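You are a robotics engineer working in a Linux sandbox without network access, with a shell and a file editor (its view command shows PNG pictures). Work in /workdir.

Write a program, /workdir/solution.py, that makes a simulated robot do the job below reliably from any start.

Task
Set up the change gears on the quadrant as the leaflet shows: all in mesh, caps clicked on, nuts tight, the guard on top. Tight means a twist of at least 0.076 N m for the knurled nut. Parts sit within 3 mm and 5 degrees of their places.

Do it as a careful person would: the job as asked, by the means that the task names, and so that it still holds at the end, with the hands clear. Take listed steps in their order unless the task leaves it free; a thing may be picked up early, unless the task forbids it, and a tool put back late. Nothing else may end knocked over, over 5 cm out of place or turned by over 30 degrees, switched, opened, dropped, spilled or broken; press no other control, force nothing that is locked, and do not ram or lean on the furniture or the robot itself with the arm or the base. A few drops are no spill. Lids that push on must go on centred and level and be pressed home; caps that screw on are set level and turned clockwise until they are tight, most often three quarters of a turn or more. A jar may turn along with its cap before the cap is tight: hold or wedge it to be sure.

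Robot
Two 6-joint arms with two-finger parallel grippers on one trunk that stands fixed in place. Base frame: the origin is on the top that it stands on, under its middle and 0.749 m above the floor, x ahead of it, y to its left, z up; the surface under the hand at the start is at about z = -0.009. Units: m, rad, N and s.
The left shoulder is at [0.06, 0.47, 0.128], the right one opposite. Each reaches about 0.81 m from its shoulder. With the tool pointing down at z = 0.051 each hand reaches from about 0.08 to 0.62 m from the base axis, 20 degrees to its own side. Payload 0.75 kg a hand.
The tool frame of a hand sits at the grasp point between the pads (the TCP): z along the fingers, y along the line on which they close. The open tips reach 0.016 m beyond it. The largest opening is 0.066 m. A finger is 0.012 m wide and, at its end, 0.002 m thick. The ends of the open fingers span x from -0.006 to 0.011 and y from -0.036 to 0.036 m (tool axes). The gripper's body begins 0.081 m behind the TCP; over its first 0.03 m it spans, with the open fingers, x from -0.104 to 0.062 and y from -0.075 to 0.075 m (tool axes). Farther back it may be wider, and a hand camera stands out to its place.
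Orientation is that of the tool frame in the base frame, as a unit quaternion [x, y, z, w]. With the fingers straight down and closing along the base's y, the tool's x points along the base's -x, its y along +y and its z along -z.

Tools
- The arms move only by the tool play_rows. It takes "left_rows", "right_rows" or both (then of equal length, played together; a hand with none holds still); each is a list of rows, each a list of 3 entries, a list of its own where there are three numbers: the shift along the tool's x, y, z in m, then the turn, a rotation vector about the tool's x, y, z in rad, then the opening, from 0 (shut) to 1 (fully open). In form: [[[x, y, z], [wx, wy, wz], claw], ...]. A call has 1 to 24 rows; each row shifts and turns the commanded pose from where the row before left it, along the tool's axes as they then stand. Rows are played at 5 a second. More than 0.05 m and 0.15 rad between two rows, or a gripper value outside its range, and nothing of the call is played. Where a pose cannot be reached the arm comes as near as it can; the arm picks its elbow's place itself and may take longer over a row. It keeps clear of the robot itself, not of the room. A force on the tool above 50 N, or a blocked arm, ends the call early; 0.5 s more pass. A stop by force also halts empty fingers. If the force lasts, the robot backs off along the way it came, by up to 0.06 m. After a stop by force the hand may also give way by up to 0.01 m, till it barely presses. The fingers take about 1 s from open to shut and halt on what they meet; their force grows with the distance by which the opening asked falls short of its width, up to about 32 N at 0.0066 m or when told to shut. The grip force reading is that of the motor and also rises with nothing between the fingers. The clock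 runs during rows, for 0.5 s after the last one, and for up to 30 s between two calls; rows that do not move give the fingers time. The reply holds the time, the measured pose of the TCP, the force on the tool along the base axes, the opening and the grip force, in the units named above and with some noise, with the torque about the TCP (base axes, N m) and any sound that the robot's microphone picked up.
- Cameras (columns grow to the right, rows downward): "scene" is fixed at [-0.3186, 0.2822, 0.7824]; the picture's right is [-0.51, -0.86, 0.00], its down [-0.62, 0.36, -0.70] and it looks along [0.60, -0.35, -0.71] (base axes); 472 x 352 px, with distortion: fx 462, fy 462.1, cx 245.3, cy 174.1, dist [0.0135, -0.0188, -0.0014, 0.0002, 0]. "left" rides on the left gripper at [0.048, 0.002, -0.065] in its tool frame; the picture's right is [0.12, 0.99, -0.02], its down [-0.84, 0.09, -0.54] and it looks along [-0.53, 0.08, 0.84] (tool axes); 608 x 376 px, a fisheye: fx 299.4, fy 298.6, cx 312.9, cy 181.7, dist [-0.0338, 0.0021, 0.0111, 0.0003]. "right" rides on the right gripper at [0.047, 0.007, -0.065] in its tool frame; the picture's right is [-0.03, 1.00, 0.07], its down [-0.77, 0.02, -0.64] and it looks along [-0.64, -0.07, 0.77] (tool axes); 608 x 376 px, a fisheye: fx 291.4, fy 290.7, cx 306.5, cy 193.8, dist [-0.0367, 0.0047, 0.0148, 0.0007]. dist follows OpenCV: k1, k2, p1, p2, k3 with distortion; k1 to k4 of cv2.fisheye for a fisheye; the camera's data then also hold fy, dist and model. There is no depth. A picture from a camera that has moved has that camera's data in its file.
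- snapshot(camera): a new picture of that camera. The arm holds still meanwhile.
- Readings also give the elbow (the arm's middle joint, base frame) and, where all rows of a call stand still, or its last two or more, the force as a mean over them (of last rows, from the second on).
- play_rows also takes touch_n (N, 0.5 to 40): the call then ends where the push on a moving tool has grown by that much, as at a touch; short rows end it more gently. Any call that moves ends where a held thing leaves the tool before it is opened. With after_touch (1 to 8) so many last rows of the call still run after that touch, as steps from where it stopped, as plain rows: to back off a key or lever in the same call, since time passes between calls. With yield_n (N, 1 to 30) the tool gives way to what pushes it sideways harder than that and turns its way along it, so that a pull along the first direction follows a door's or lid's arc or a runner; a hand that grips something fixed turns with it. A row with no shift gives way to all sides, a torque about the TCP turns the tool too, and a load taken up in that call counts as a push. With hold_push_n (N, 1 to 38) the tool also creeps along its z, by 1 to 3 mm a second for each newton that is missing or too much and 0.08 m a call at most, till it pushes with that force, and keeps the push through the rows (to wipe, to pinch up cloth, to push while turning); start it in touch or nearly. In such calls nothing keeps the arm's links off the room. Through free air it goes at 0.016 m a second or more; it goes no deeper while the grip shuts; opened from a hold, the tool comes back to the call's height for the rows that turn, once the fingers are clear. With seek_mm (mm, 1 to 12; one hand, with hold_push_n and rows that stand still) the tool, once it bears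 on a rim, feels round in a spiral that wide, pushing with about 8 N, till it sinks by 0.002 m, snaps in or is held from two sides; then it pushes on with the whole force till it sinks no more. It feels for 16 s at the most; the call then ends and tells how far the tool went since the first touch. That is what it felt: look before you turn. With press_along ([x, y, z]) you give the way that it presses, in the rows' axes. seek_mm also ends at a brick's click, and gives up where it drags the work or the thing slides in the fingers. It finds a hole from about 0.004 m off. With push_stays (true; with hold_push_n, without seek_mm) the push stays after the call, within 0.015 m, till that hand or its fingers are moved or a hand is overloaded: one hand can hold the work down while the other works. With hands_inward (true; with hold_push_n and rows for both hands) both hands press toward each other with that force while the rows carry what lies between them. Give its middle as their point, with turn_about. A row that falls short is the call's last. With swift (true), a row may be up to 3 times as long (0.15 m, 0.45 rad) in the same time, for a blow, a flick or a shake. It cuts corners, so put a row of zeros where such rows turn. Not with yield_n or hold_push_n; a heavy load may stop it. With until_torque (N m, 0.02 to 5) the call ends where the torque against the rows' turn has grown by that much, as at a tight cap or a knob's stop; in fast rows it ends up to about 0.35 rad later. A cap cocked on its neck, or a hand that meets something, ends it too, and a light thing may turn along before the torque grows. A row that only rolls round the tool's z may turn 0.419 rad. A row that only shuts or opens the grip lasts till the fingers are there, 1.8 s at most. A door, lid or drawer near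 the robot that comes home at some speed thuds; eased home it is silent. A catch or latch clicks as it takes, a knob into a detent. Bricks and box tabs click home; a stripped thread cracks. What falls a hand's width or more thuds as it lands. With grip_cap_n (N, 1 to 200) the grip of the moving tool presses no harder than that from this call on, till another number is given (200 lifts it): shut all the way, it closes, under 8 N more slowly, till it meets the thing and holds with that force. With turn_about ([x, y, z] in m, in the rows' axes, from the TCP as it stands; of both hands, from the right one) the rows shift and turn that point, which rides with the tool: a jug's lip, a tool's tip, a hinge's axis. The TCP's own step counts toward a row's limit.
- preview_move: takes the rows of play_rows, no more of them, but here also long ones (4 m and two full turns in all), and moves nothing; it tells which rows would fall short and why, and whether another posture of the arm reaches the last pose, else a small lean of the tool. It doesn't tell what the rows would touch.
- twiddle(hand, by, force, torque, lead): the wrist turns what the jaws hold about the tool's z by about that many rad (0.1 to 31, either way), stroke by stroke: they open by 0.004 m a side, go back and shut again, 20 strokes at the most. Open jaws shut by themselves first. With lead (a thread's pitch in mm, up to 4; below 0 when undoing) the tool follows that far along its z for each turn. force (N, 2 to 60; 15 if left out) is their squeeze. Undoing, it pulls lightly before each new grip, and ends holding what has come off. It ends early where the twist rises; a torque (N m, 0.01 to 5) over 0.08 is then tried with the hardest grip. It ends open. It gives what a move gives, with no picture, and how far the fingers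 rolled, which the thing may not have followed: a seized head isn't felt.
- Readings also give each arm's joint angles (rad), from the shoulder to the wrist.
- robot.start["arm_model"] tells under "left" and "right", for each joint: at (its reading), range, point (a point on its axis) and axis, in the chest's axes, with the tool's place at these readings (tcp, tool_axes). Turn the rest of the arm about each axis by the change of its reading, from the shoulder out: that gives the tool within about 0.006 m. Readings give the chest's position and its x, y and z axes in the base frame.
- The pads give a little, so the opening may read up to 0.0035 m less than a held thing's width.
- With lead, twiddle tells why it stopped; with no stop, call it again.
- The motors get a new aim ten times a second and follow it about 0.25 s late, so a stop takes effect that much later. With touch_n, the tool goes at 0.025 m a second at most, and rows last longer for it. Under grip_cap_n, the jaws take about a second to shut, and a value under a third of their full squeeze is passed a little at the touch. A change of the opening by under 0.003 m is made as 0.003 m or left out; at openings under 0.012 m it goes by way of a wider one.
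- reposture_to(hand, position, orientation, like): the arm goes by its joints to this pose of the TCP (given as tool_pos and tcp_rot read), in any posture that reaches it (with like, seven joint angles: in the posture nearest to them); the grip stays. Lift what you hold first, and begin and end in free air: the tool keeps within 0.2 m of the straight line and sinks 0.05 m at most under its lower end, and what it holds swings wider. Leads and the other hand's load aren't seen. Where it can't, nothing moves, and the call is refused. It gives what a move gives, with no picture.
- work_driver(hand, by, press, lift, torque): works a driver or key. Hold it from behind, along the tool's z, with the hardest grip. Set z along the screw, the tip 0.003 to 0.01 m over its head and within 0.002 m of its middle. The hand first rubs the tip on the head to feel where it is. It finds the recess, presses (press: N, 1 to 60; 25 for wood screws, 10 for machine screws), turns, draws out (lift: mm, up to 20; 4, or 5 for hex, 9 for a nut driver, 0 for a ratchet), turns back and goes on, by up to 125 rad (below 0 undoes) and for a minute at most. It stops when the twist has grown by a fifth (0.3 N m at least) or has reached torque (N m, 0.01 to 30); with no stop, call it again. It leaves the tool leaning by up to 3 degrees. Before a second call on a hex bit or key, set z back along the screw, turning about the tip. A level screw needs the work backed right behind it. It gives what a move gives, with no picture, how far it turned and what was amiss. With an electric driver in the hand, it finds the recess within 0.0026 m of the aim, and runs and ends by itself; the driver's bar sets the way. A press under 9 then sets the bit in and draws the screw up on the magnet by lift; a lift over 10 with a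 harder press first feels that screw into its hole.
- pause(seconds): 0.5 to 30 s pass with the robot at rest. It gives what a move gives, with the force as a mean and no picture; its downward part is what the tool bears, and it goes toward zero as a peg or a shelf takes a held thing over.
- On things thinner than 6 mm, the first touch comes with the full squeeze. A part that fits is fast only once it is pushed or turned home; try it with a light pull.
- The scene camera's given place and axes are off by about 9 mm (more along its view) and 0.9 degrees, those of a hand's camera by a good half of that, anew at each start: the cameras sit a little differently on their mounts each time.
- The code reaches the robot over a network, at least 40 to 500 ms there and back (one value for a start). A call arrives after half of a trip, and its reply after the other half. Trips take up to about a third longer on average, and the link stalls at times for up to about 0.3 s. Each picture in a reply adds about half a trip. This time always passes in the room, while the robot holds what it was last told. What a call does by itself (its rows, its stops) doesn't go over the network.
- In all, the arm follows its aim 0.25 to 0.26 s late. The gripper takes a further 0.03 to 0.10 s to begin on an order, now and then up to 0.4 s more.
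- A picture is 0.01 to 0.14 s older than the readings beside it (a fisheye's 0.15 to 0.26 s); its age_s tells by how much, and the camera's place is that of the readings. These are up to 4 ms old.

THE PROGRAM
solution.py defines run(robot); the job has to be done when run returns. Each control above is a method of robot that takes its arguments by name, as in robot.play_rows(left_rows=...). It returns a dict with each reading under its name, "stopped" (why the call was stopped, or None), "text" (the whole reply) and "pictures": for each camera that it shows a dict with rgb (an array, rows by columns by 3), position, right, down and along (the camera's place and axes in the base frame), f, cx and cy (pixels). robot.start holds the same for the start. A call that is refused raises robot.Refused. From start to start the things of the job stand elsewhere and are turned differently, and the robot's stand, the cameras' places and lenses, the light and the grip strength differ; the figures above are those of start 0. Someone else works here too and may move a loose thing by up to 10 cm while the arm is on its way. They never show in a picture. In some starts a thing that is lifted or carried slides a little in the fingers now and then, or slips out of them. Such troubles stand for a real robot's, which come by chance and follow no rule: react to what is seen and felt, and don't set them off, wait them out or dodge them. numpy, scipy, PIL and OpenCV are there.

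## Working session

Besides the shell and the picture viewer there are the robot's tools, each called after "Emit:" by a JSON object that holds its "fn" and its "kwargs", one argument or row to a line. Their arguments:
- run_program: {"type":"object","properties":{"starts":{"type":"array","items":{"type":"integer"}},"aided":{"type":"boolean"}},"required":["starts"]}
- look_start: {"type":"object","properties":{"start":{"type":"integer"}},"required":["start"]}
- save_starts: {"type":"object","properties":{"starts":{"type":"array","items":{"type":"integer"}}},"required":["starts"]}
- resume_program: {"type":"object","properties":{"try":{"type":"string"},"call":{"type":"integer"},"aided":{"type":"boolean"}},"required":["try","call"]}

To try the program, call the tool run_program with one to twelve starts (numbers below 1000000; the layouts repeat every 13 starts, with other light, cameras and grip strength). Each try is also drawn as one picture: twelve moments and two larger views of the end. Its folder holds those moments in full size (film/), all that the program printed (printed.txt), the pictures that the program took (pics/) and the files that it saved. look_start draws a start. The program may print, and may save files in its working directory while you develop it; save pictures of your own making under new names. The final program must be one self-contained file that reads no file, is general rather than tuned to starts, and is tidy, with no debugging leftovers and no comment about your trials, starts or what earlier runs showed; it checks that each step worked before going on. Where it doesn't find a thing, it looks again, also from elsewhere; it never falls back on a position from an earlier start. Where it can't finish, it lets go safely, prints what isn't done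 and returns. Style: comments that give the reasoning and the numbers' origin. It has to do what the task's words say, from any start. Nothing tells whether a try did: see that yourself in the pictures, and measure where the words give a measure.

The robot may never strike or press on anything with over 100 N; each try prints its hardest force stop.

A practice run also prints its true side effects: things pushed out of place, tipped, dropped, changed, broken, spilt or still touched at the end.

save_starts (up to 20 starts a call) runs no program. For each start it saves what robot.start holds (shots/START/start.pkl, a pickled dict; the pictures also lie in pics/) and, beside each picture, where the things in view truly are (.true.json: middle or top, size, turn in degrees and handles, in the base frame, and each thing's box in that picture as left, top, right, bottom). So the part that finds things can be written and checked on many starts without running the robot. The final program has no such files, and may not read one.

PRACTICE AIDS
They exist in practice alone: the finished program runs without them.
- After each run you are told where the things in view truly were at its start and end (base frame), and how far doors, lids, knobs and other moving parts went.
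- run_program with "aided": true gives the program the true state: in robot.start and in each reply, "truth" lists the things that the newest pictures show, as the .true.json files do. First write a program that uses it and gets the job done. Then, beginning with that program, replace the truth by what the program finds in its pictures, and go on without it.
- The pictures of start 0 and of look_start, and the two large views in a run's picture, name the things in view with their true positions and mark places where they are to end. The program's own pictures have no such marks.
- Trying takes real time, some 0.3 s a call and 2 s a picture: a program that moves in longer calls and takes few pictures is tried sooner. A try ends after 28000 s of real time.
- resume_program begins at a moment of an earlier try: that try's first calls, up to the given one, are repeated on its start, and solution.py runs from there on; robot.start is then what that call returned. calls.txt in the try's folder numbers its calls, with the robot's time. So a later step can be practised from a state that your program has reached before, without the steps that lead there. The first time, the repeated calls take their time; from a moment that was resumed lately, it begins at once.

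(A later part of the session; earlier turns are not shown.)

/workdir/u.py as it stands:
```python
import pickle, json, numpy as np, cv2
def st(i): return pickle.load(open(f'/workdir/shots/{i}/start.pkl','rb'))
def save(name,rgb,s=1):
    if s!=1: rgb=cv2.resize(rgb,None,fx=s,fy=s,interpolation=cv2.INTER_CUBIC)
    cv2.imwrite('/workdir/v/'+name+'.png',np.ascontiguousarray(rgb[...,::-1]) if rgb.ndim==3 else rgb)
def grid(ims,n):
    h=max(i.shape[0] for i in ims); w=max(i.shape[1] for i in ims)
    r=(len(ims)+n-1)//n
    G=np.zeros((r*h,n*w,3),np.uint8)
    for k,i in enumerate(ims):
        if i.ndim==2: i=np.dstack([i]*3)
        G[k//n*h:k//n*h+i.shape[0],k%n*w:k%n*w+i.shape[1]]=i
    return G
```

View /workdir/v/a.png

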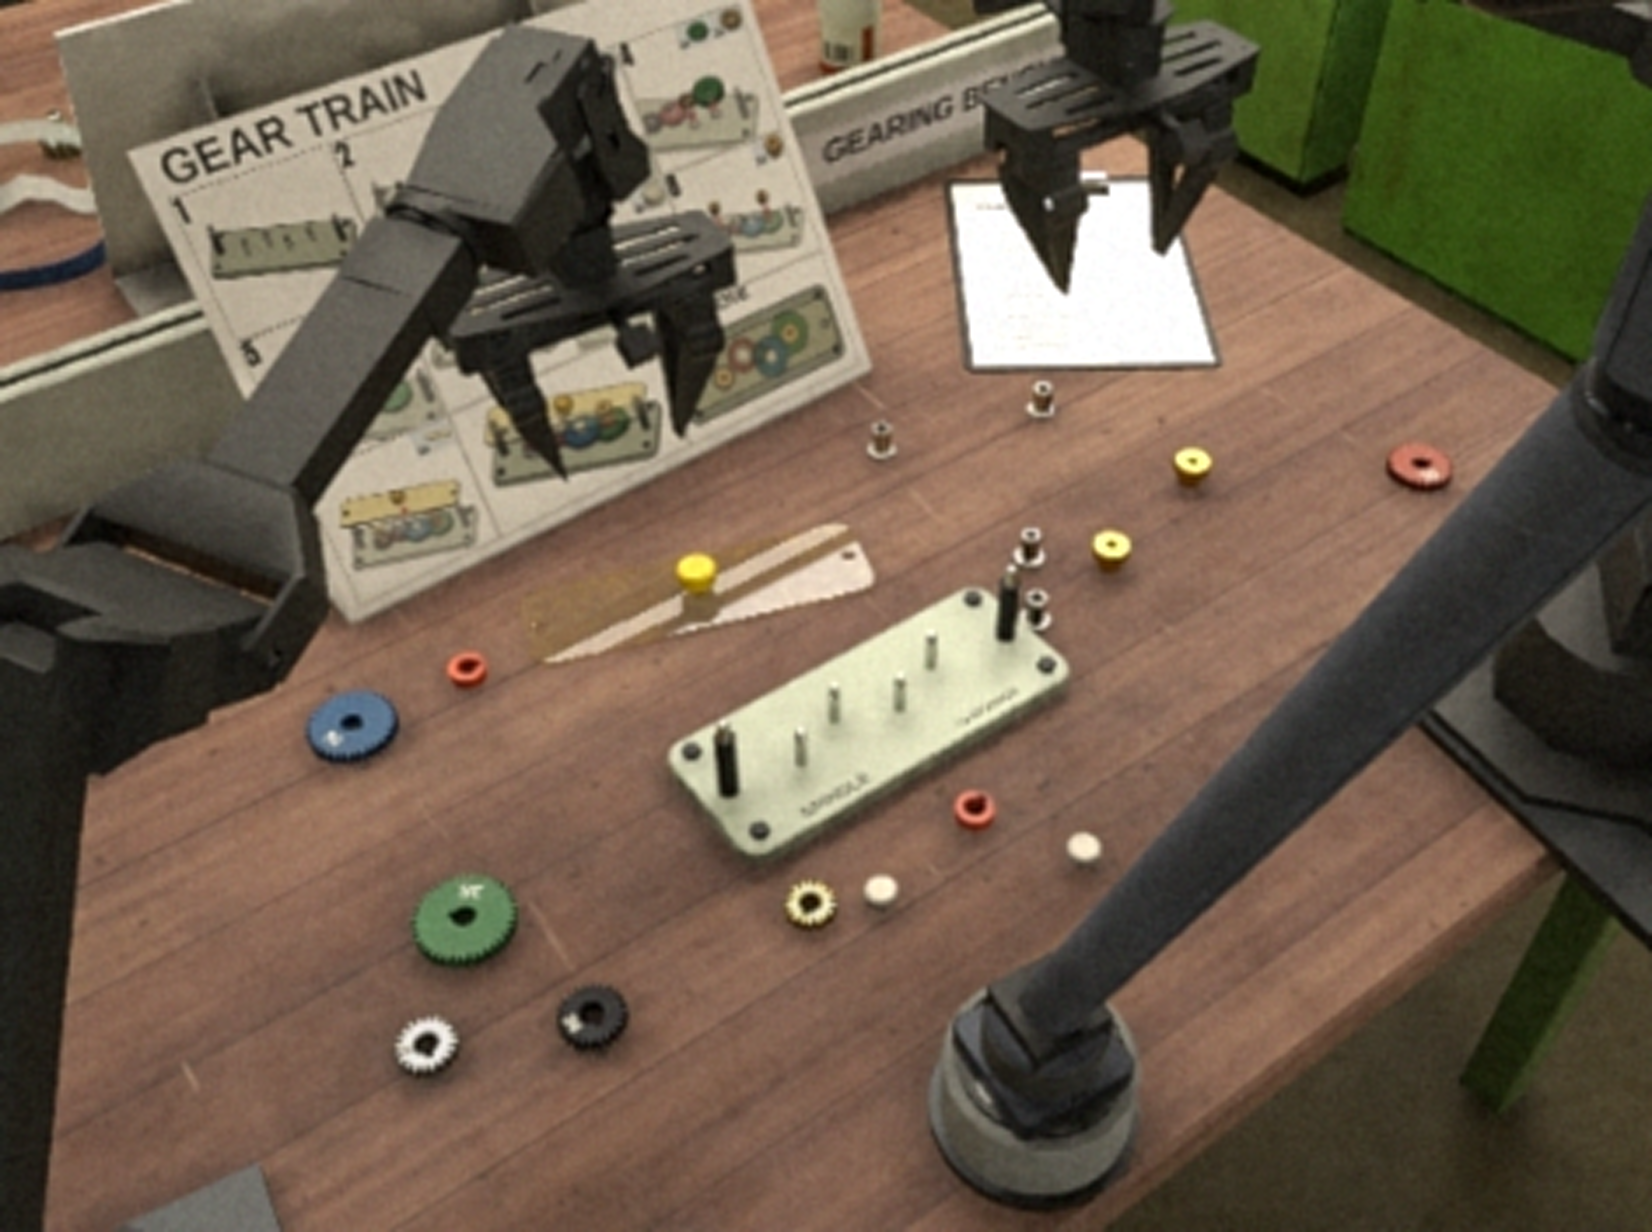

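View /workdir/v/b.png

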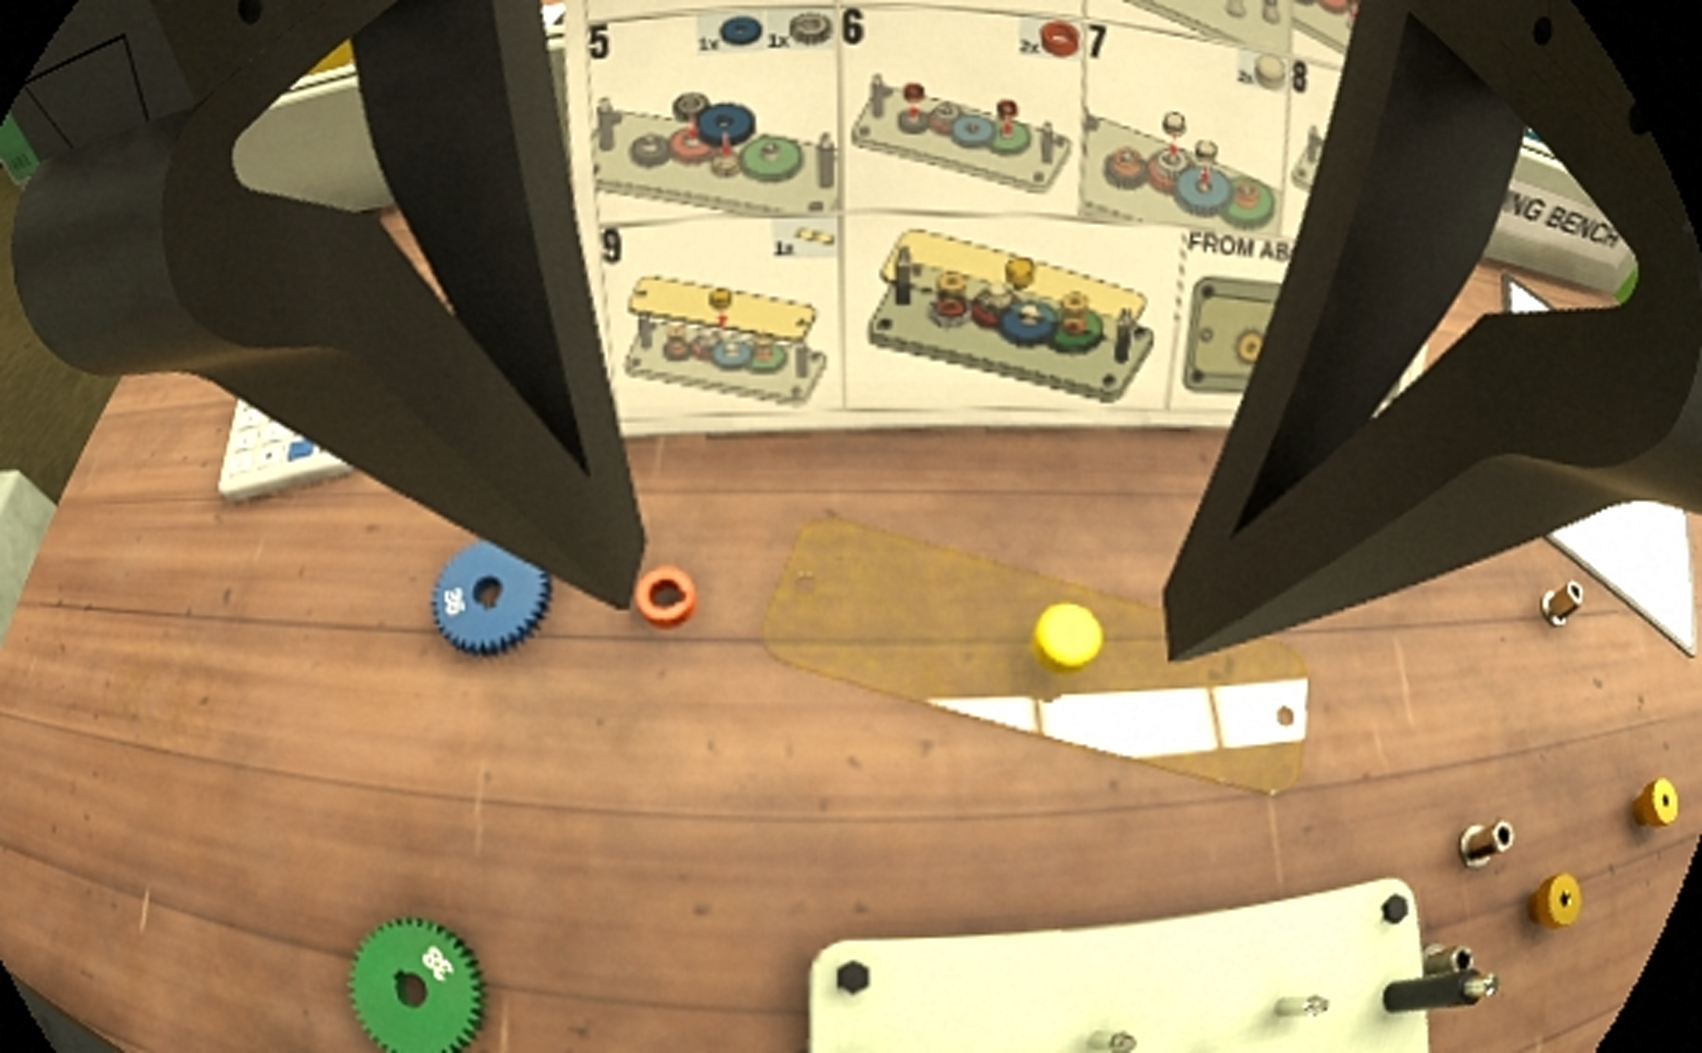

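View /workdir/v/c.png

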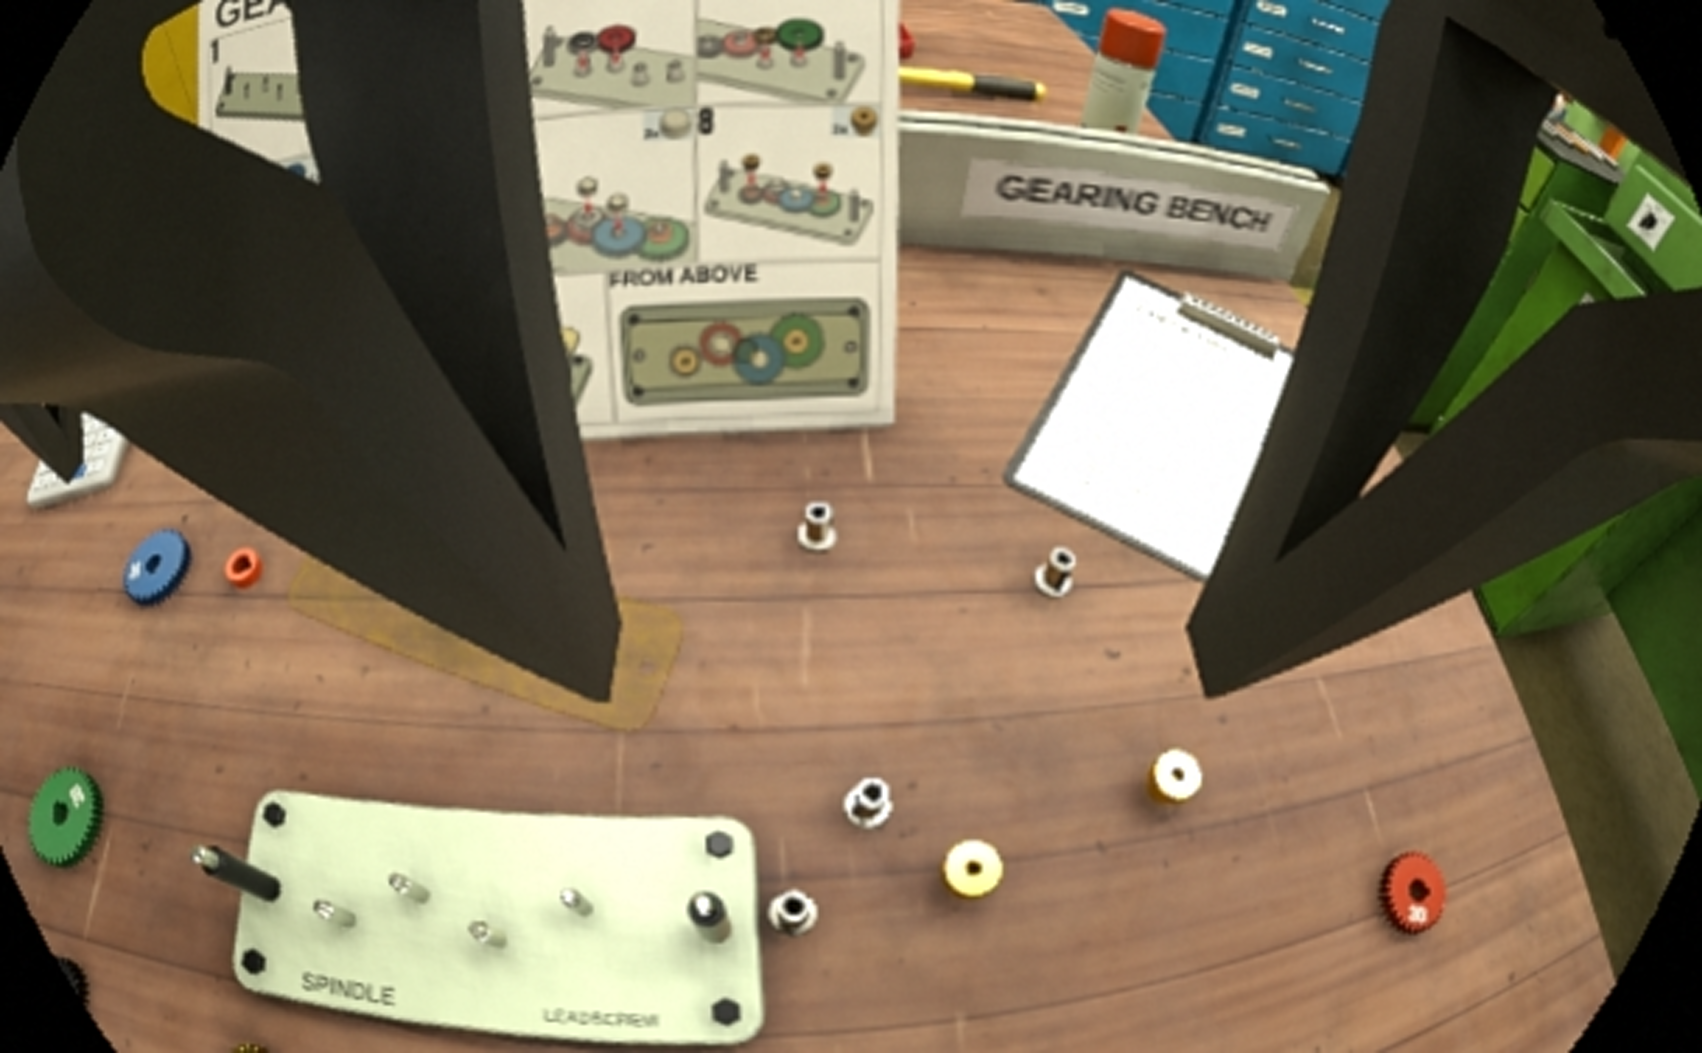

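View /workdir/v/d.png

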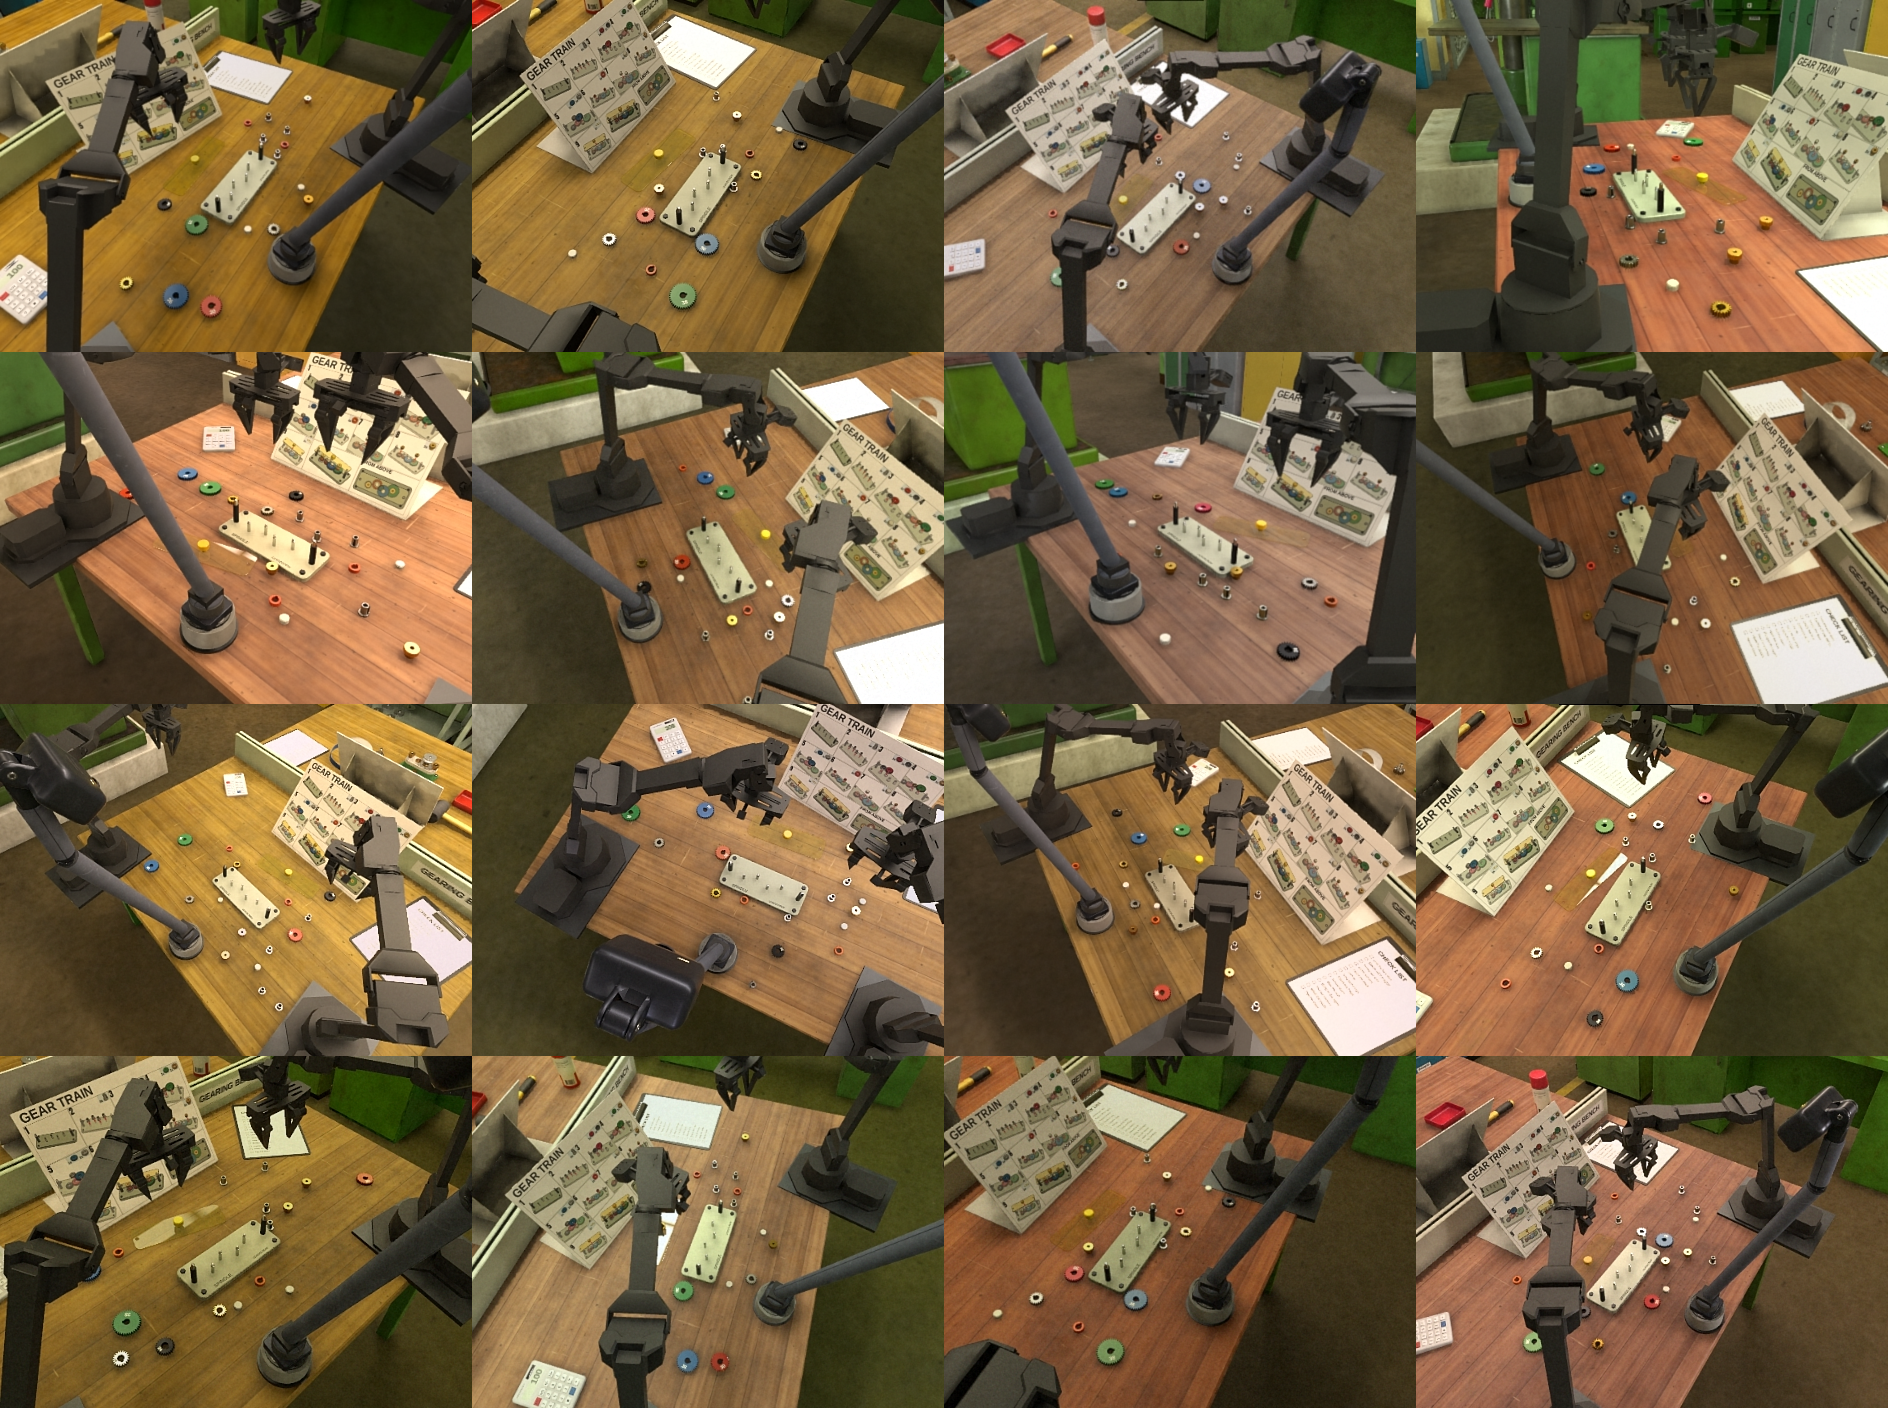

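```bash
cd /workdir; cat >> u.py <<'E'
def truth(i):
    out={}
    for c in ('scene','left','right'):
        for t in json.load(open(f'/workdir/shots/{i}/pics/000_{c}.true.json'))['things']:
            out[(t['name'],tuple(t.get('centre',t.get('top'))))]=t
    return sorted(out.values(),key=lambda t:t['name'])
E
python3 -c "
from u import *
for i in list(range(20)):
    T=truth(i); s=st(i)
    print('---',i,len(T),s['left_tool_pos'],s['right_tool_pos'],s['pictures']['scene']['position'],s['pictures']['scene']['rgb'].shape, T[0]['foot_top_z'])
    if i<15:
      print('  '+'; '.join('%s %.3f,%.3f %d%s'%(t['name'].split()[0][:5]+t['name'].split()[-1][0],*t['centre'][:2],t['size'][0]*1000,(' TILT%d'%t['tilt'] if t['tilt'] else '')+(' y%d'%t['yaw'] if 'guard' in t['name'] else '')) for t in T))
"
```

```text
--- 0 16 [0.3467, 0.062, 0.2322] [0.2836, -0.2108, 0.296] [-0.3186  0.2822  0.7824] (352, 472, 3) [-0.009, 0.001]
  blackw 0.164,0.181 39; bluew 0.433,0.233 57; gearg 0.437,-0.013 242 y-101; goldw 0.168,0.043 30; greenw 0.258,0.220 60; keyeds 0.489,-0.334 21; keyeds 0.508,-0.201 21; keyeds 0.354,-0.233 21; keyeds 0.300,-0.202 21; knurln 0.321,-0.279 26; knurln 0.365,-0.384 26; redw 0.288,-0.539 48; retaic 0.156,0.003 19; silvew 0.190,0.266 33; spacic 0.180,-0.077 24; spacic 0.443,0.152 24
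--- 1 16 [0.3483, 0.0548, 0.236] [0.3006, -0.291, 0.2852] [-0.2343  0.3653  0.7718] (352, 472, 3) [-0.004, 0.005]
  blackw 0.336,0.115 38; bluew 0.119,0.240 55; gearg 0.394,-0.034 233 y-72; goldw 0.217,0.301 29; greenw 0.229,0.095 58; keyeds 0.328,-0.244 20; keyeds 0.384,-0.327 20; keyeds 0.253,-0.226 20; keyeds 0.301,-0.323 20; knurln 0.354,-0.483 25; knurln 0.082,-0.158 25; redw 0.049,0.200 46; retaic 0.130,0.013 18; silvew 0.086,-0.033 32; spacic 0.266,-0.274 23; spacic 0.414,-0.264 23
--- 2 16 [0.3949, 0.471, 0.2033] [0.2364, -0.3461, 0.3643] [-0.0818  0.5637  0.9566] (352, 472, 3) [-0.002, 0.008]
  blackw 0.071,-0.326 38; bluew 0.156,0.063 55; gearg 0.383,-0.113 235 y-101; goldw 0.134,-0.174 29; greenw 0.146,0.197 58; keyeds 0.352,-0.390 20; keyeds 0.168,-0.111 20; keyeds 0.287,-0.177 20; keyeds 0.247,-0.212 20; knurln 0.264,-0.339 25; knurln 0.328,-0.017 25; redw 0.321,0.058 47; retaic 0.413,0.221 18; silvew 0.360,0.154 32; spacic 0.236,0.176 23; spacic 0.178,-0.234 23
--- 3 16 [0.277, 0.0782, 0.2683] [0.3244, -0.1384, 0.2326] [-0.315   0.5527  1.1268] (352, 472, 3) [-0.009, 0.001]
  blackw 0.279,0.183 39; bluew 0.243,-0.161 57; gearg 0.377,0.047 241 y-78; goldw 0.185,0.238 30; greenw 0.325,0.328 60; keyeds 0.078,-0.178 21; keyeds 0.320,-0.382 21; keyeds 0.411,-0.145 21; keyeds 0.227,-0.331 21; knurln 0.190,-0.087 26; knurln 0.153,-0.154 26; redw 0.144,0.047 48; retaic 0.135,-0.009 19; silvew 0.321,-0.148 33; spacic 0.491,-0.227 24; spacic 0.506,0.213 24
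--- 4 16 [0.3274, 0.1291, 0.2371] [0.3149, -0.1573, 0.2379] [ 0.0951 -1.0157  0.4467] (352, 472, 3) [-0.005, 0.005]
  blackw 0.122,0.011 39; bluew 0.141,0.156 57; gearg 0.393,0.031 242 y-63; goldw 0.300,-0.445 30; greenw 0.450,0.355 60; keyeds 0.369,-0.202 21; keyeds 0.172,-0.010 21; keyeds 0.198,-0.164 21; keyeds 0.250,-0.228 21; knurln 0.363,-0.313 26; knurln 0.463,-0.199 26; redw 0.200,0.319 48; retaic 0.255,0.331 19; retaic 0.241,-0.376 19; silvew 0.181,-0.297 33; spacic 0.368,0.215 24
--- 5 16 [0.326, 0.1346, 0.2355] [0.2757, -0.0844, 0.2835] [-0.361  -0.3919  0.6596] (352, 472, 3) [-0.006, 0.004]
  blackw 0.459,0.114 39; bluew 0.356,0.415 57; gearg 0.150,0.155 242 y-75; goldw 0.341,0.231 30; greenw 0.343,0.315 60; keyeds 0.385,0.054 21; keyeds 0.384,-0.095 21; keyeds 0.345,-0.019 21; keyeds 0.216,-0.205 21; knurln 0.193,-0.003 26; knurln 0.183,-0.309 26; redw 0.186,0.469 48; retaic 0.381,-0.204 19; silvew 0.358,0.134 33; spacic 0.130,-0.058 24; spacic 0.312,-0.134 24
--- 6 16 [0.3606, 0.2103, 0.2335] [0.3206, -0.1452, 0.2329] [-0.0131 -0.4437  0.8922] (352, 472, 3) [-0.009, 0.001]
  blackw 0.032,0.089 39; bluew 0.333,0.415 57; gearg 0.406,0.123 242 y-76; goldw 0.048,0.165 30; greenw 0.370,0.331 60; keyeds 0.250,-0.251 21; keyeds 0.169,-0.263 21; keyeds 0.137,-0.095 21; keyeds 0.282,-0.146 21; knurln 0.210,-0.085 26; knurln 0.323,-0.117 26; redw 0.152,0.128 48; retaic 0.347,-0.019 19; silvew 0.368,-0.081 33; spacic 0.278,0.485 24; spacic 0.261,-0.068 24
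--- 7 16 [0.3256, 0.1348, 0.2351] [0.3162, -0.1564, 0.2363] [-0.3327 -0.5759  0.5534] (352, 472, 3) [-0.006, 0.004]
  blackw 0.152,-0.295 38; bluew 0.288,0.421 56; gearg 0.432,-0.001 238 y-64; goldw 0.355,0.319 29; greenw 0.288,0.497 59; keyeds 0.190,-0.207 21; keyeds 0.172,0.085 21; keyeds 0.182,-0.122 21; keyeds 0.175,-0.060 21; knurln 0.244,-0.091 26 TILT1; knurln 0.149,0.014 26; redw 0.407,0.181 47; retaic 0.011,-0.136 19; silvew 0.338,-0.209 32; spacic 0.320,-0.270 24; spacic 0.092,0.138 24
--- 8 16 [0.334, 0.1131, 0.2613] [0.3211, -0.1461, 0.2359] [ 0.0777 -0.5558  0.9159] (352, 472, 3) [-0.007, 0.003]
  bluew 0.288,0.169 57; gearg 0.374,0.012 242 y94; goldw 0.481,-0.248 30; greenw 0.221,0.345 60; keyeds 0.184,-0.019 21; keyeds 0.272,-0.213 21; keyeds 0.198,-0.403 21; keyeds 0.340,-0.260 21; knurln 0.042,-0.199 26; knurln 0.340,-0.334 26; redw 0.481,0.110 48; retaic 0.487,-0.162 19; retaic 0.266,-0.297 19; silvew 0.190,0.044 33; spacic 0.466,0.174 24; spacic 0.092,-0.046 24
--- 9 16 [0.3961, 0.4706, 0.2798] [0.2951, -0.2965, 0.2844] [-0.2244 -0.3635  0.9092] (352, 472, 3) [-0.009, 0.001]
  blackw 0.454,-0.244 38; bluew 0.127,0.317 56; gearg 0.431,-0.083 238 y-88; goldw 0.343,0.084 30; greenw 0.300,0.318 59; keyeds 0.040,-0.333 21; keyeds 0.332,-0.237 21; keyeds 0.156,-0.210 21; keyeds 0.044,-0.270 21; knurln 0.049,-0.123 26; knurln 0.142,-0.111 26; redw 0.253,-0.240 47; retaic 0.089,-0.217 19; silvew 0.120,0.108 33; spacic 0.384,0.157 24; spacic 0.338,-0.152 24
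--- 10 16 [0.2782, 0.0757, 0.2778] [0.2776, -0.2199, 0.3003] [-0.106  -0.0668  1.0582] (352, 472, 3) [-0.006, 0.003]
  blackw 0.087,-0.141 37; bluew 0.363,0.248 55; gearg 0.405,-0.008 232 y97; goldw 0.148,0.090 29; greenw 0.245,0.444 57; keyeds 0.363,-0.224 20; keyeds 0.297,-0.205 20; keyeds -0.027,-0.122 20; keyeds 0.184,-0.123 20; knurln 0.459,-0.188 25; knurln 0.292,-0.278 25; redw 0.267,0.133 46; retaic 0.239,-0.269 18; silvew 0.202,0.315 32; spacic 0.170,-0.284 23; spacic 0.169,0.009 23
--- 11 16 [0.3341, 0.1117, 0.2366] [0.3146, -0.1599, 0.2374] [-0.2483 -0.8255  1.0916] (352, 472, 3) [-0.003, 0.006]
  blackw 0.270,0.376 37; bluew 0.270,0.221 55; gearg 0.375,0.020 232 y130; goldw 0.169,0.141 29; greenw 0.412,0.176 57; keyeds 0.274,-0.295 20; keyeds 0.182,-0.317 20; keyeds 0.211,-0.465 20; keyeds 0.443,-0.189 20; knurln 0.210,-0.357 25; knurln 0.068,-0.102 25; redw 0.036,-0.307 46; retaic 0.134,0.061 18; silvew 0.120,-0.018 32; spacic 0.038,0.217 23; spacic 0.140,-0.101 23
--- 12 16 [0.396, 0.4695, 0.2362] [0.3053, -0.3625, 0.2429] [-0.0705  0.4327  1.0224] (352, 472, 3) [0.0, 0.01]
  blackw 0.169,0.203 39; bluew 0.143,0.090 57; gearg 0.376,-0.140 242 y-105; goldw 0.382,0.124 30; greenw 0.436,-0.326 60; keyeds 0.347,-0.295 21; keyeds 0.249,-0.275 21; keyeds 0.187,-0.123 21; keyeds 0.171,-0.391 21; knurln 0.372,-0.389 26; knurln -0.004,-0.265 26; redw 0.201,-0.572 48; retaic 0.292,0.120 19; silvew 0.288,-0.401 33; spacic 0.404,0.223 24; spacic 0.247,0.046 24
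--- 13 16 [0.3482, 0.0526, 0.2322] [0.3446, -0.2345, 0.2343] [-0.2572  0.3093  0.8186] (352, 472, 3) [-0.009, 0.001]
  blackw 0.164,0.181 39; bluew 0.433,0.233 57; gearg 0.437,-0.013 242 y-101; goldw 0.168,0.043 30; greenw 0.258,0.220 60; keyeds 0.489,-0.334 21; keyeds 0.508,-0.201 21; keyeds 0.354,-0.233 21; keyeds 0.300,-0.202 21; knurln 0.321,-0.279 26; knurln 0.365,-0.384 26; redw 0.288,-0.539 48; retaic 0.156,0.003 19; silvew 0.190,0.266 33; spacic 0.180,-0.077 24; spacic 0.443,0.152 24
--- 14 16 [0.2868, 0.0261, 0.2361] [0.2991, -0.2927, 0.3438] [-0.0037  0.3438  0.9224] (352, 472, 3) [-0.004, 0.005]
  blackw 0.336,0.115 38; bluew 0.119,0.240 55; gearg 0.394,-0.034 233 y-72; goldw 0.217,0.301 29; greenw 0.229,0.095 58; keyeds 0.328,-0.244 20; keyeds 0.384,-0.327 20; keyeds 0.253,-0.226 20; keyeds 0.301,-0.323 20; knurln 0.354,-0.483 25; knurln 0.082,-0.158 25; redw 0.049,0.200 46; retaic 0.130,0.013 18; silvew 0.086,-0.033 32; spacic 0.266,-0.274 23; spacic 0.414,-0.264 23
--- 15 16 [0.3951, 0.4709, 0.2032] [0.2612, -0.3276, 0.3439] [-0.1535  0.5684  0.9251] (352, 472, 3) [-0.002, 0.008]
--- 16 16 [0.3263, 0.1333, 0.2327] [0.3248, -0.1377, 0.2331] [-0.2532  0.6414  1.1046] (352, 472, 3) [-0.009, 0.001]
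--- 17 16 [0.3362, 0.1039, 0.2368] [0.3204, -0.146, 0.2375] [-0.5057  0.5631  1.1498] (352, 472, 3) [-0.005, 0.005]
--- 18 16 [0.3485, 0.2306, 0.2362] [0.3278, -0.1295, 0.2358] [-0.2869 -0.4066  0.7271] (352, 472, 3) [-0.006, 0.004]
--- 19 16 [0.3224, 0.1443, 0.2844] [0.3335, -0.1124, 0.2322] [ 0.0571 -0.1474  1.0582] (352, 472, 3) [-0.009, 0.001]
```

Emit:
{"fn": "look_start", "kwargs": {
  "start": 10
}}

```text
time_s: 0.0
left_tool_pos: [0.2782, 0.0757, 0.2778]
left_tcp_rot: [0.003, 1.0, 0.007, -0.004]
left_wrist_force: [-0.7, -0.1, 0.4]
left_torque: [0.0, 0.01, 0.0]
left_finger_gap: 0.0659
left_grasp_force: 0.0
left_joint angles: [1.065, 0.389, 0.0, 0.86, 0.0, 1.908, 1.059]
left_elbow: [0.1419, 0.3221, 0.383]
right_tool_pos: [0.2776, -0.2199, 0.3003]
right_tcp_rot: [-0.002, 1.0, -0.007, -0.005]
right_wrist_force: [-0.7, 0.3, -0.5]
right_torque: [0.0, -0.02, 0.03]
right_finger_gap: 0.0659
right_grasp_force: 0.1
right_joint angles: [0.855, -0.054, 0.0, 1.393, -0.002, 1.82, 0.852]
right_elbow: [0.0882, -0.438, 0.4311]
chest position: [-0.0001, 0.0, 0.1281]
chest axes: [[1.0, 0.0003, 0.0], [-0.0003, 1.0, 0.0], [0.0, 0.0, 1.0]]
pictures: runs/002_start10/pics/000_scene.png, runs/002_start10/pics/000_right.png, runs/002_start10/pics/000_left.png
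```

View /workdir/runs/002_start10/pics/000_scene.png

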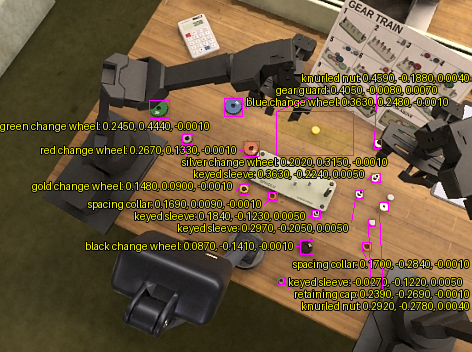

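```bash
cd /workdir; ls -R runs | head -30; ls
```

```text
runs:
002_start10

runs/002_start10:
pics

runs/002_start10/pics:
000_left.json
000_left.png
000_right.json
000_right.png
000_scene.json
000_scene.png
pics
runs
shots
start0
u.py
v
```

```bash
cd /workdir; mkdir -p dev; cat > dev/base0.py <<'E'
import numpy as np, pickle, time, cv2
from scipy.spatial.transform import Rotation as Rot
LOG=[]
def clean(r,pics=False):
    d={k:v for k,v in r.items() if k!='pictures'}
    if pics: d['pictures']={c:dict(p) for c,p in r['pictures'].items()}
    return d
def down(yaw=0,pitch=0,roll=0):
    return (Rot.from_euler('z',yaw,degrees=True)*Rot.from_euler('y',180+pitch,degrees=True)*Rot.from_euler('x',roll,degrees=True)).as_matrix()
class Hand:
    def __init__(s,robot,name):
        s.robot=robot; s.name=name; s.r=robot.start
        s.p=s.pos(); s.R=s.rot(); s.g=1.0
    def pos(s): return np.array(s.r[s.name+'_tool_pos'])
    def rot(s): return Rot.from_quat(s.r[s.name+'_tcp_rot']).as_matrix()
    def go(s,p=None,R=None,g=None,v=0.04,w=0.14,wait=0,tag='',**kw):
        p=s.p if p is None else np.array(p,float); R=s.R if R is None else R; g=s.g if g is None else g
        rv=Rot.from_matrix(s.R.T@R).as_rotvec()
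        n=max(1,int(np.ceil(max(np.linalg.norm(p-s.p)/v,np.linalg.norm(rv)/w))))
        rows=[];Rc=s.R
        for i in range(n):
            rows.append([(Rc.T@(p-s.p)/n).tolist(),(rv/n).tolist(),float(g)]); Rc=Rc@Rot.from_rotvec(rv/n).as_matrix()
        rows+=[[[0,0,0],[0,0,0],float(g)]]*wait
        for i in range(0,len(rows),24):
            t=time.time()
            s.r=s.robot.play_rows(**{s.name+'_rows':rows[i:i+24]},**kw)
            dt=time.time()-t
        s.p,s.R,s.g=p,R,g
        LOG.append(dict(kind='go',tag=tag,hand=s.name,cp=p,cR=R,g=g,r=clean(s.r)))
        print(tag,s.name,'t%.1f'%s.r['time_s'],'real%.1f'%dt,'cmd',np.round(p*1000,1),'err',np.round((s.pos()-p)*1000,1),'rot',np.round(np.degrees(Rot.from_matrix(s.rot()@R.T).as_rotvec()),2),'F',s.r[s.name+'_wrist_force'],'T',s.r[s.name+'_torque'],'gap',s.r[s.name+'_finger_gap'],s.r[s.name+'_grasp_force'],s.r['stopped'])
        return s.r
    def snap(s,cam=None,tag=''):
        r=s.robot.snapshot(camera=cam or s.name)
        LOG.append(dict(kind='snap',tag=tag,hand=s.name,cam=cam or s.name,cp=s.p,cR=s.R,r=clean(r,True)))
        return r
def run(robot):
    try: main(robot)
    finally: pickle.dump(LOG,open('log.pkl','wb'))
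E
cat dev/base0.py > solution.py; cat >> solution.py <<'E'
def main(robot):
    L=Hand(robot,'left'); R=Hand(robot,'right')
    r=L.go(wait=1); print(r['text']); print(list(r.keys()), type(r['pictures']), list(r['pictures'].keys()))
    L.go(wait=1); L.go(wait=1)
    R.go([0.25,-0.4,0.25])
    for d in (0.0005,0.0005,0.001,0.001,0.002,0.002,-0.0005,-0.0005,-0.001,-0.001,-0.002,-0.002):
        L.go(L.p+[d,0,0])
    L.go([0.38,0,0.25],down(0,-30)); t=time.time(); r=L.snap(); print(time.time()-t, r['text'])
    L.go([0.45,0.08,0.25],down(0,-35)); L.snap()
    L.go([0.45,-0.08,0.25],down(0,-35)); L.snap()
    for p,y in (([0.27,-0.06,0.16],0),([0.27,-0.06,0.10],0),([0.27,-0.06,0.10],-45),([0.27,-0.06,0.10],-90),([0.27,-0.04,0.07],0),([0.27,0.02,0.09],0)):
        L.go(p,down(y),wait=2); L.snap()
    L.go([0.258,0.22,0.12],down(0))
    for p in ([0.258,0.22,0.035],[0.19,0.266,0.035],[0.164,0.181,0.035],[0.168,0.043,0.035],[0.156,0.003,0.035],[0.18,-0.077,0.035]):
        L.go(p,down(0),wait=2); L.snap()
    L.go([0.2,-0.07,0.15]); L.go([0.3,0.3,0.2])
    for p in ([0.365,-0.384,0.045],[0.489,-0.334,0.045]):
        R.go(p,down(0),wait=2); R.snap()
    r=R.snap('scene'); print(r.get('truth'))
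E
```

```text
(no output)
```

Emit:
{"fn": "run_program", "kwargs": {
  "starts": [0],
  "aided": true
}}

```text
start 0: the program ran to its end; ended at 49 s after 54 calls; force stops 8, the hardest at 72 N; side effects: none; picture: runs/003_start0/film.png
truly, at the start (base frame, m): black change wheel middle [0.164, 0.181, -0.004], turned -174.0 degrees; red change wheel middle [0.288, -0.539, -0.004], turned -106.0 degrees; gold change wheel middle [0.168, 0.043, -0.004], turned 132.0 degrees; green change wheel middle [0.258, 0.22, -0.004], turned 56.0 degrees; silver change wheel middle [0.19, 0.266, -0.004], turned 175.0 degrees; blue change wheel middle [0.433, 0.233, -0.004], turned -151.0 degrees; keyed sleeve middle [0.489, -0.334, 0.003], turned -168.0 degrees; keyed sleeve middle [0.508, -0.201, 0.003], turned -52.0 degrees; keyed sleeve middle [0.354, -0.233, 0.003], turned 129.0 degrees; keyed sleeve middle [0.3, -0.202, 0.003], turned 155.0 degrees; spacing collar middle [0.18, -0.077, -0.004], turned -68.0 degrees; spacing collar middle [0.443, 0.152, -0.004], turned -93.0 degrees; gear guard middle [0.437, -0.013, 0.005], turned -101.0 degrees; knurled nut middle [0.321, -0.279, 0.002], turned -13.0 degrees; retaining cap middle [0.156, 0.003, -0.003], turned -156.0 degrees; knurled nut middle [0.365, -0.384, 0.002], turned -61.0 degrees
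truly, at the end (base frame, m): black change wheel middle [0.164, 0.181, -0.004], turned -174.0 degrees; red change wheel middle [0.288, -0.539, -0.004], turned -106.0 degrees; gold change wheel middle [0.168, 0.043, -0.004], turned 132.0 degrees; green change wheel middle [0.258, 0.22, -0.004], turned 56.0 degrees; silver change wheel middle [0.19, 0.266, -0.004], turned 175.0 degrees; blue change wheel middle [0.433, 0.233, -0.004], turned -151.0 degrees; keyed sleeve middle [0.489, -0.334, 0.003], turned -168.0 degrees; keyed sleeve middle [0.508, -0.201, 0.003], turned -52.0 degrees; keyed sleeve middle [0.354, -0.233, 0.003], turned 129.0 degrees; keyed sleeve middle [0.3, -0.202, 0.003], turned 155.0 degrees; spacing collar middle [0.18, -0.077, -0.004], turned -68.0 degrees; spacing collar middle [0.443, 0.152, -0.004], turned -93.0 degrees; gear guard middle [0.437, -0.013, 0.005], turned -101.0 degrees; knurled nut middle [0.321, -0.279, 0.002], turned -13.0 degrees; retaining cap middle [0.156, 0.003, -0.003], turned -156.0 degrees; knurled nut middle [0.365, -0.384, 0.002], turned -61.0 degrees
489. -334.   45.] err [-2.7  2.7 -0.4] rot [ 0.69  0.8  -0.23] F [-8.5, -3.2, 0.3] T [0.1, -0.15, 0.01] gap 0.066 0.1 None
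[{'name': 'black change wheel', 'centre': [0.164, 0.181, -0.004], 'size': [0.039, 0.039, 0.01], 'yaw': -174.0, 'tilt': 0, 'foot_top_z': [-0.009, 0.001]}, {'name': 'red change wheel', 'centre': [0.288, -0.539, -0.004], 'size': [0.048, 0.048, 0.01], 'yaw': -106.0, 'tilt': 0, 'foot_top_z': [-0.009, 0.001]}, {'name': 'gold change wheel', 'centre': [0.168, 0.043, -0.004], 'size': [0.03, 0.03, 0.01], 'yaw': 132.0, 'tilt': 0, 'foot_top_z': [-0.009, 0.001]}, {'name': 'green change wheel', 'centre': [0.258, 0.22, -0.004], 'size': [0.06, 0.06, 0.01], 'yaw': 56.0, 'tilt': 0, 'foot_top_z': [-0.009, 0.001]}, {'name': 'silver change wheel', 'centre': [0.19, 0.266, -0.004], 'size': [0.033, 0.033, 0.01], 'yaw': 175.0, 'tilt': 0, 'foot_top_z': [-0.009, 0.001]}, {'name': 'blue change wheel', 'centre': [0.433, 0.233, -0.004], 'size': [0.057, 0.057, 0.01], 'yaw': -151.0, 'tilt': 0, 'foot_top_z': [-0.009, 0.001]}, {'name': 'keyed sleeve', 'centre': [0.489, -0.334, 0.003], 'size': [0.021, 0.021, 0.024], 'yaw': -168.0, 'tilt': 0, 'foot_top_z': [-0.009, 0.015]}, {'name': 'keyed sleeve', 'centre': [0.508, -0.201, 0.003], 'size': [0.021, 0.021, 0.024], 'yaw': -52.0, 'tilt': 0, 'foot_top_z': [-0.009, 0.015]}, {'name': 'keyed sleeve', 'centre': [0.354, -0.233, 0.003], 'size': [0.021, 0.021, 0.024], 'yaw': 129.0, 'tilt': 0, 'foot_top_z': [-0.009, 0.015]}, {'name': 'keyed sleeve', 'centre': [0.3, -0.202, 0.003], 'size': [0.021, 0.021, 0.024], 'yaw': 155.0, 'tilt': 0, 'foot_top_z': [-0.009, 0.015]}, {'name': 'spacing collar', 'centre': [0.18, -0.077, -0.004], 'size': [0.024, 0.024, 0.01], 'yaw': -68.0, 'tilt': 0, 'foot_top_z': [-0.009, 0.001]}, {'name': 'spacing collar', 'centre': [0.443, 0.152, -0.004], 'size': [0.024, 0.024, 0.01], 'yaw': -93.0, 'tilt': 0, 'foot_top_z': [-0.009, 0.001]}, {'name': 'gear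 guard', 'centre': [0.437, -0.013, 0.005], 'size': [0.242, 0.072, 0.028], 'yaw': -101.0, 'tilt': 0, 'foot_top_z': [-0.009, 0.019]}, {'name': 'knurled nut', 'centre': [0.321, -0.279, 0.002], 'size': [0.026, 0.026, 0.021], 'yaw': -13.0, 'tilt': 0, 'foot_top_z': [-0.009, 0.012]}, {'name': 'retaining cap', 'centre': [0.156, 0.003, -0.003], 'size': [0.019, 0.019, 0.011], 'yaw': -156.0, 'tilt': 0, 'foot_top_z': [-0.009, 0.002]}, {'name': 'knurled nut', 'centre': [0.365, -0.384, 0.002], 'size': [0.026, 0.026, 0.021], 'yaw': -61.0, 'tilt': 0, 'foot_top_z': [-0.009, 0.012]}]
```

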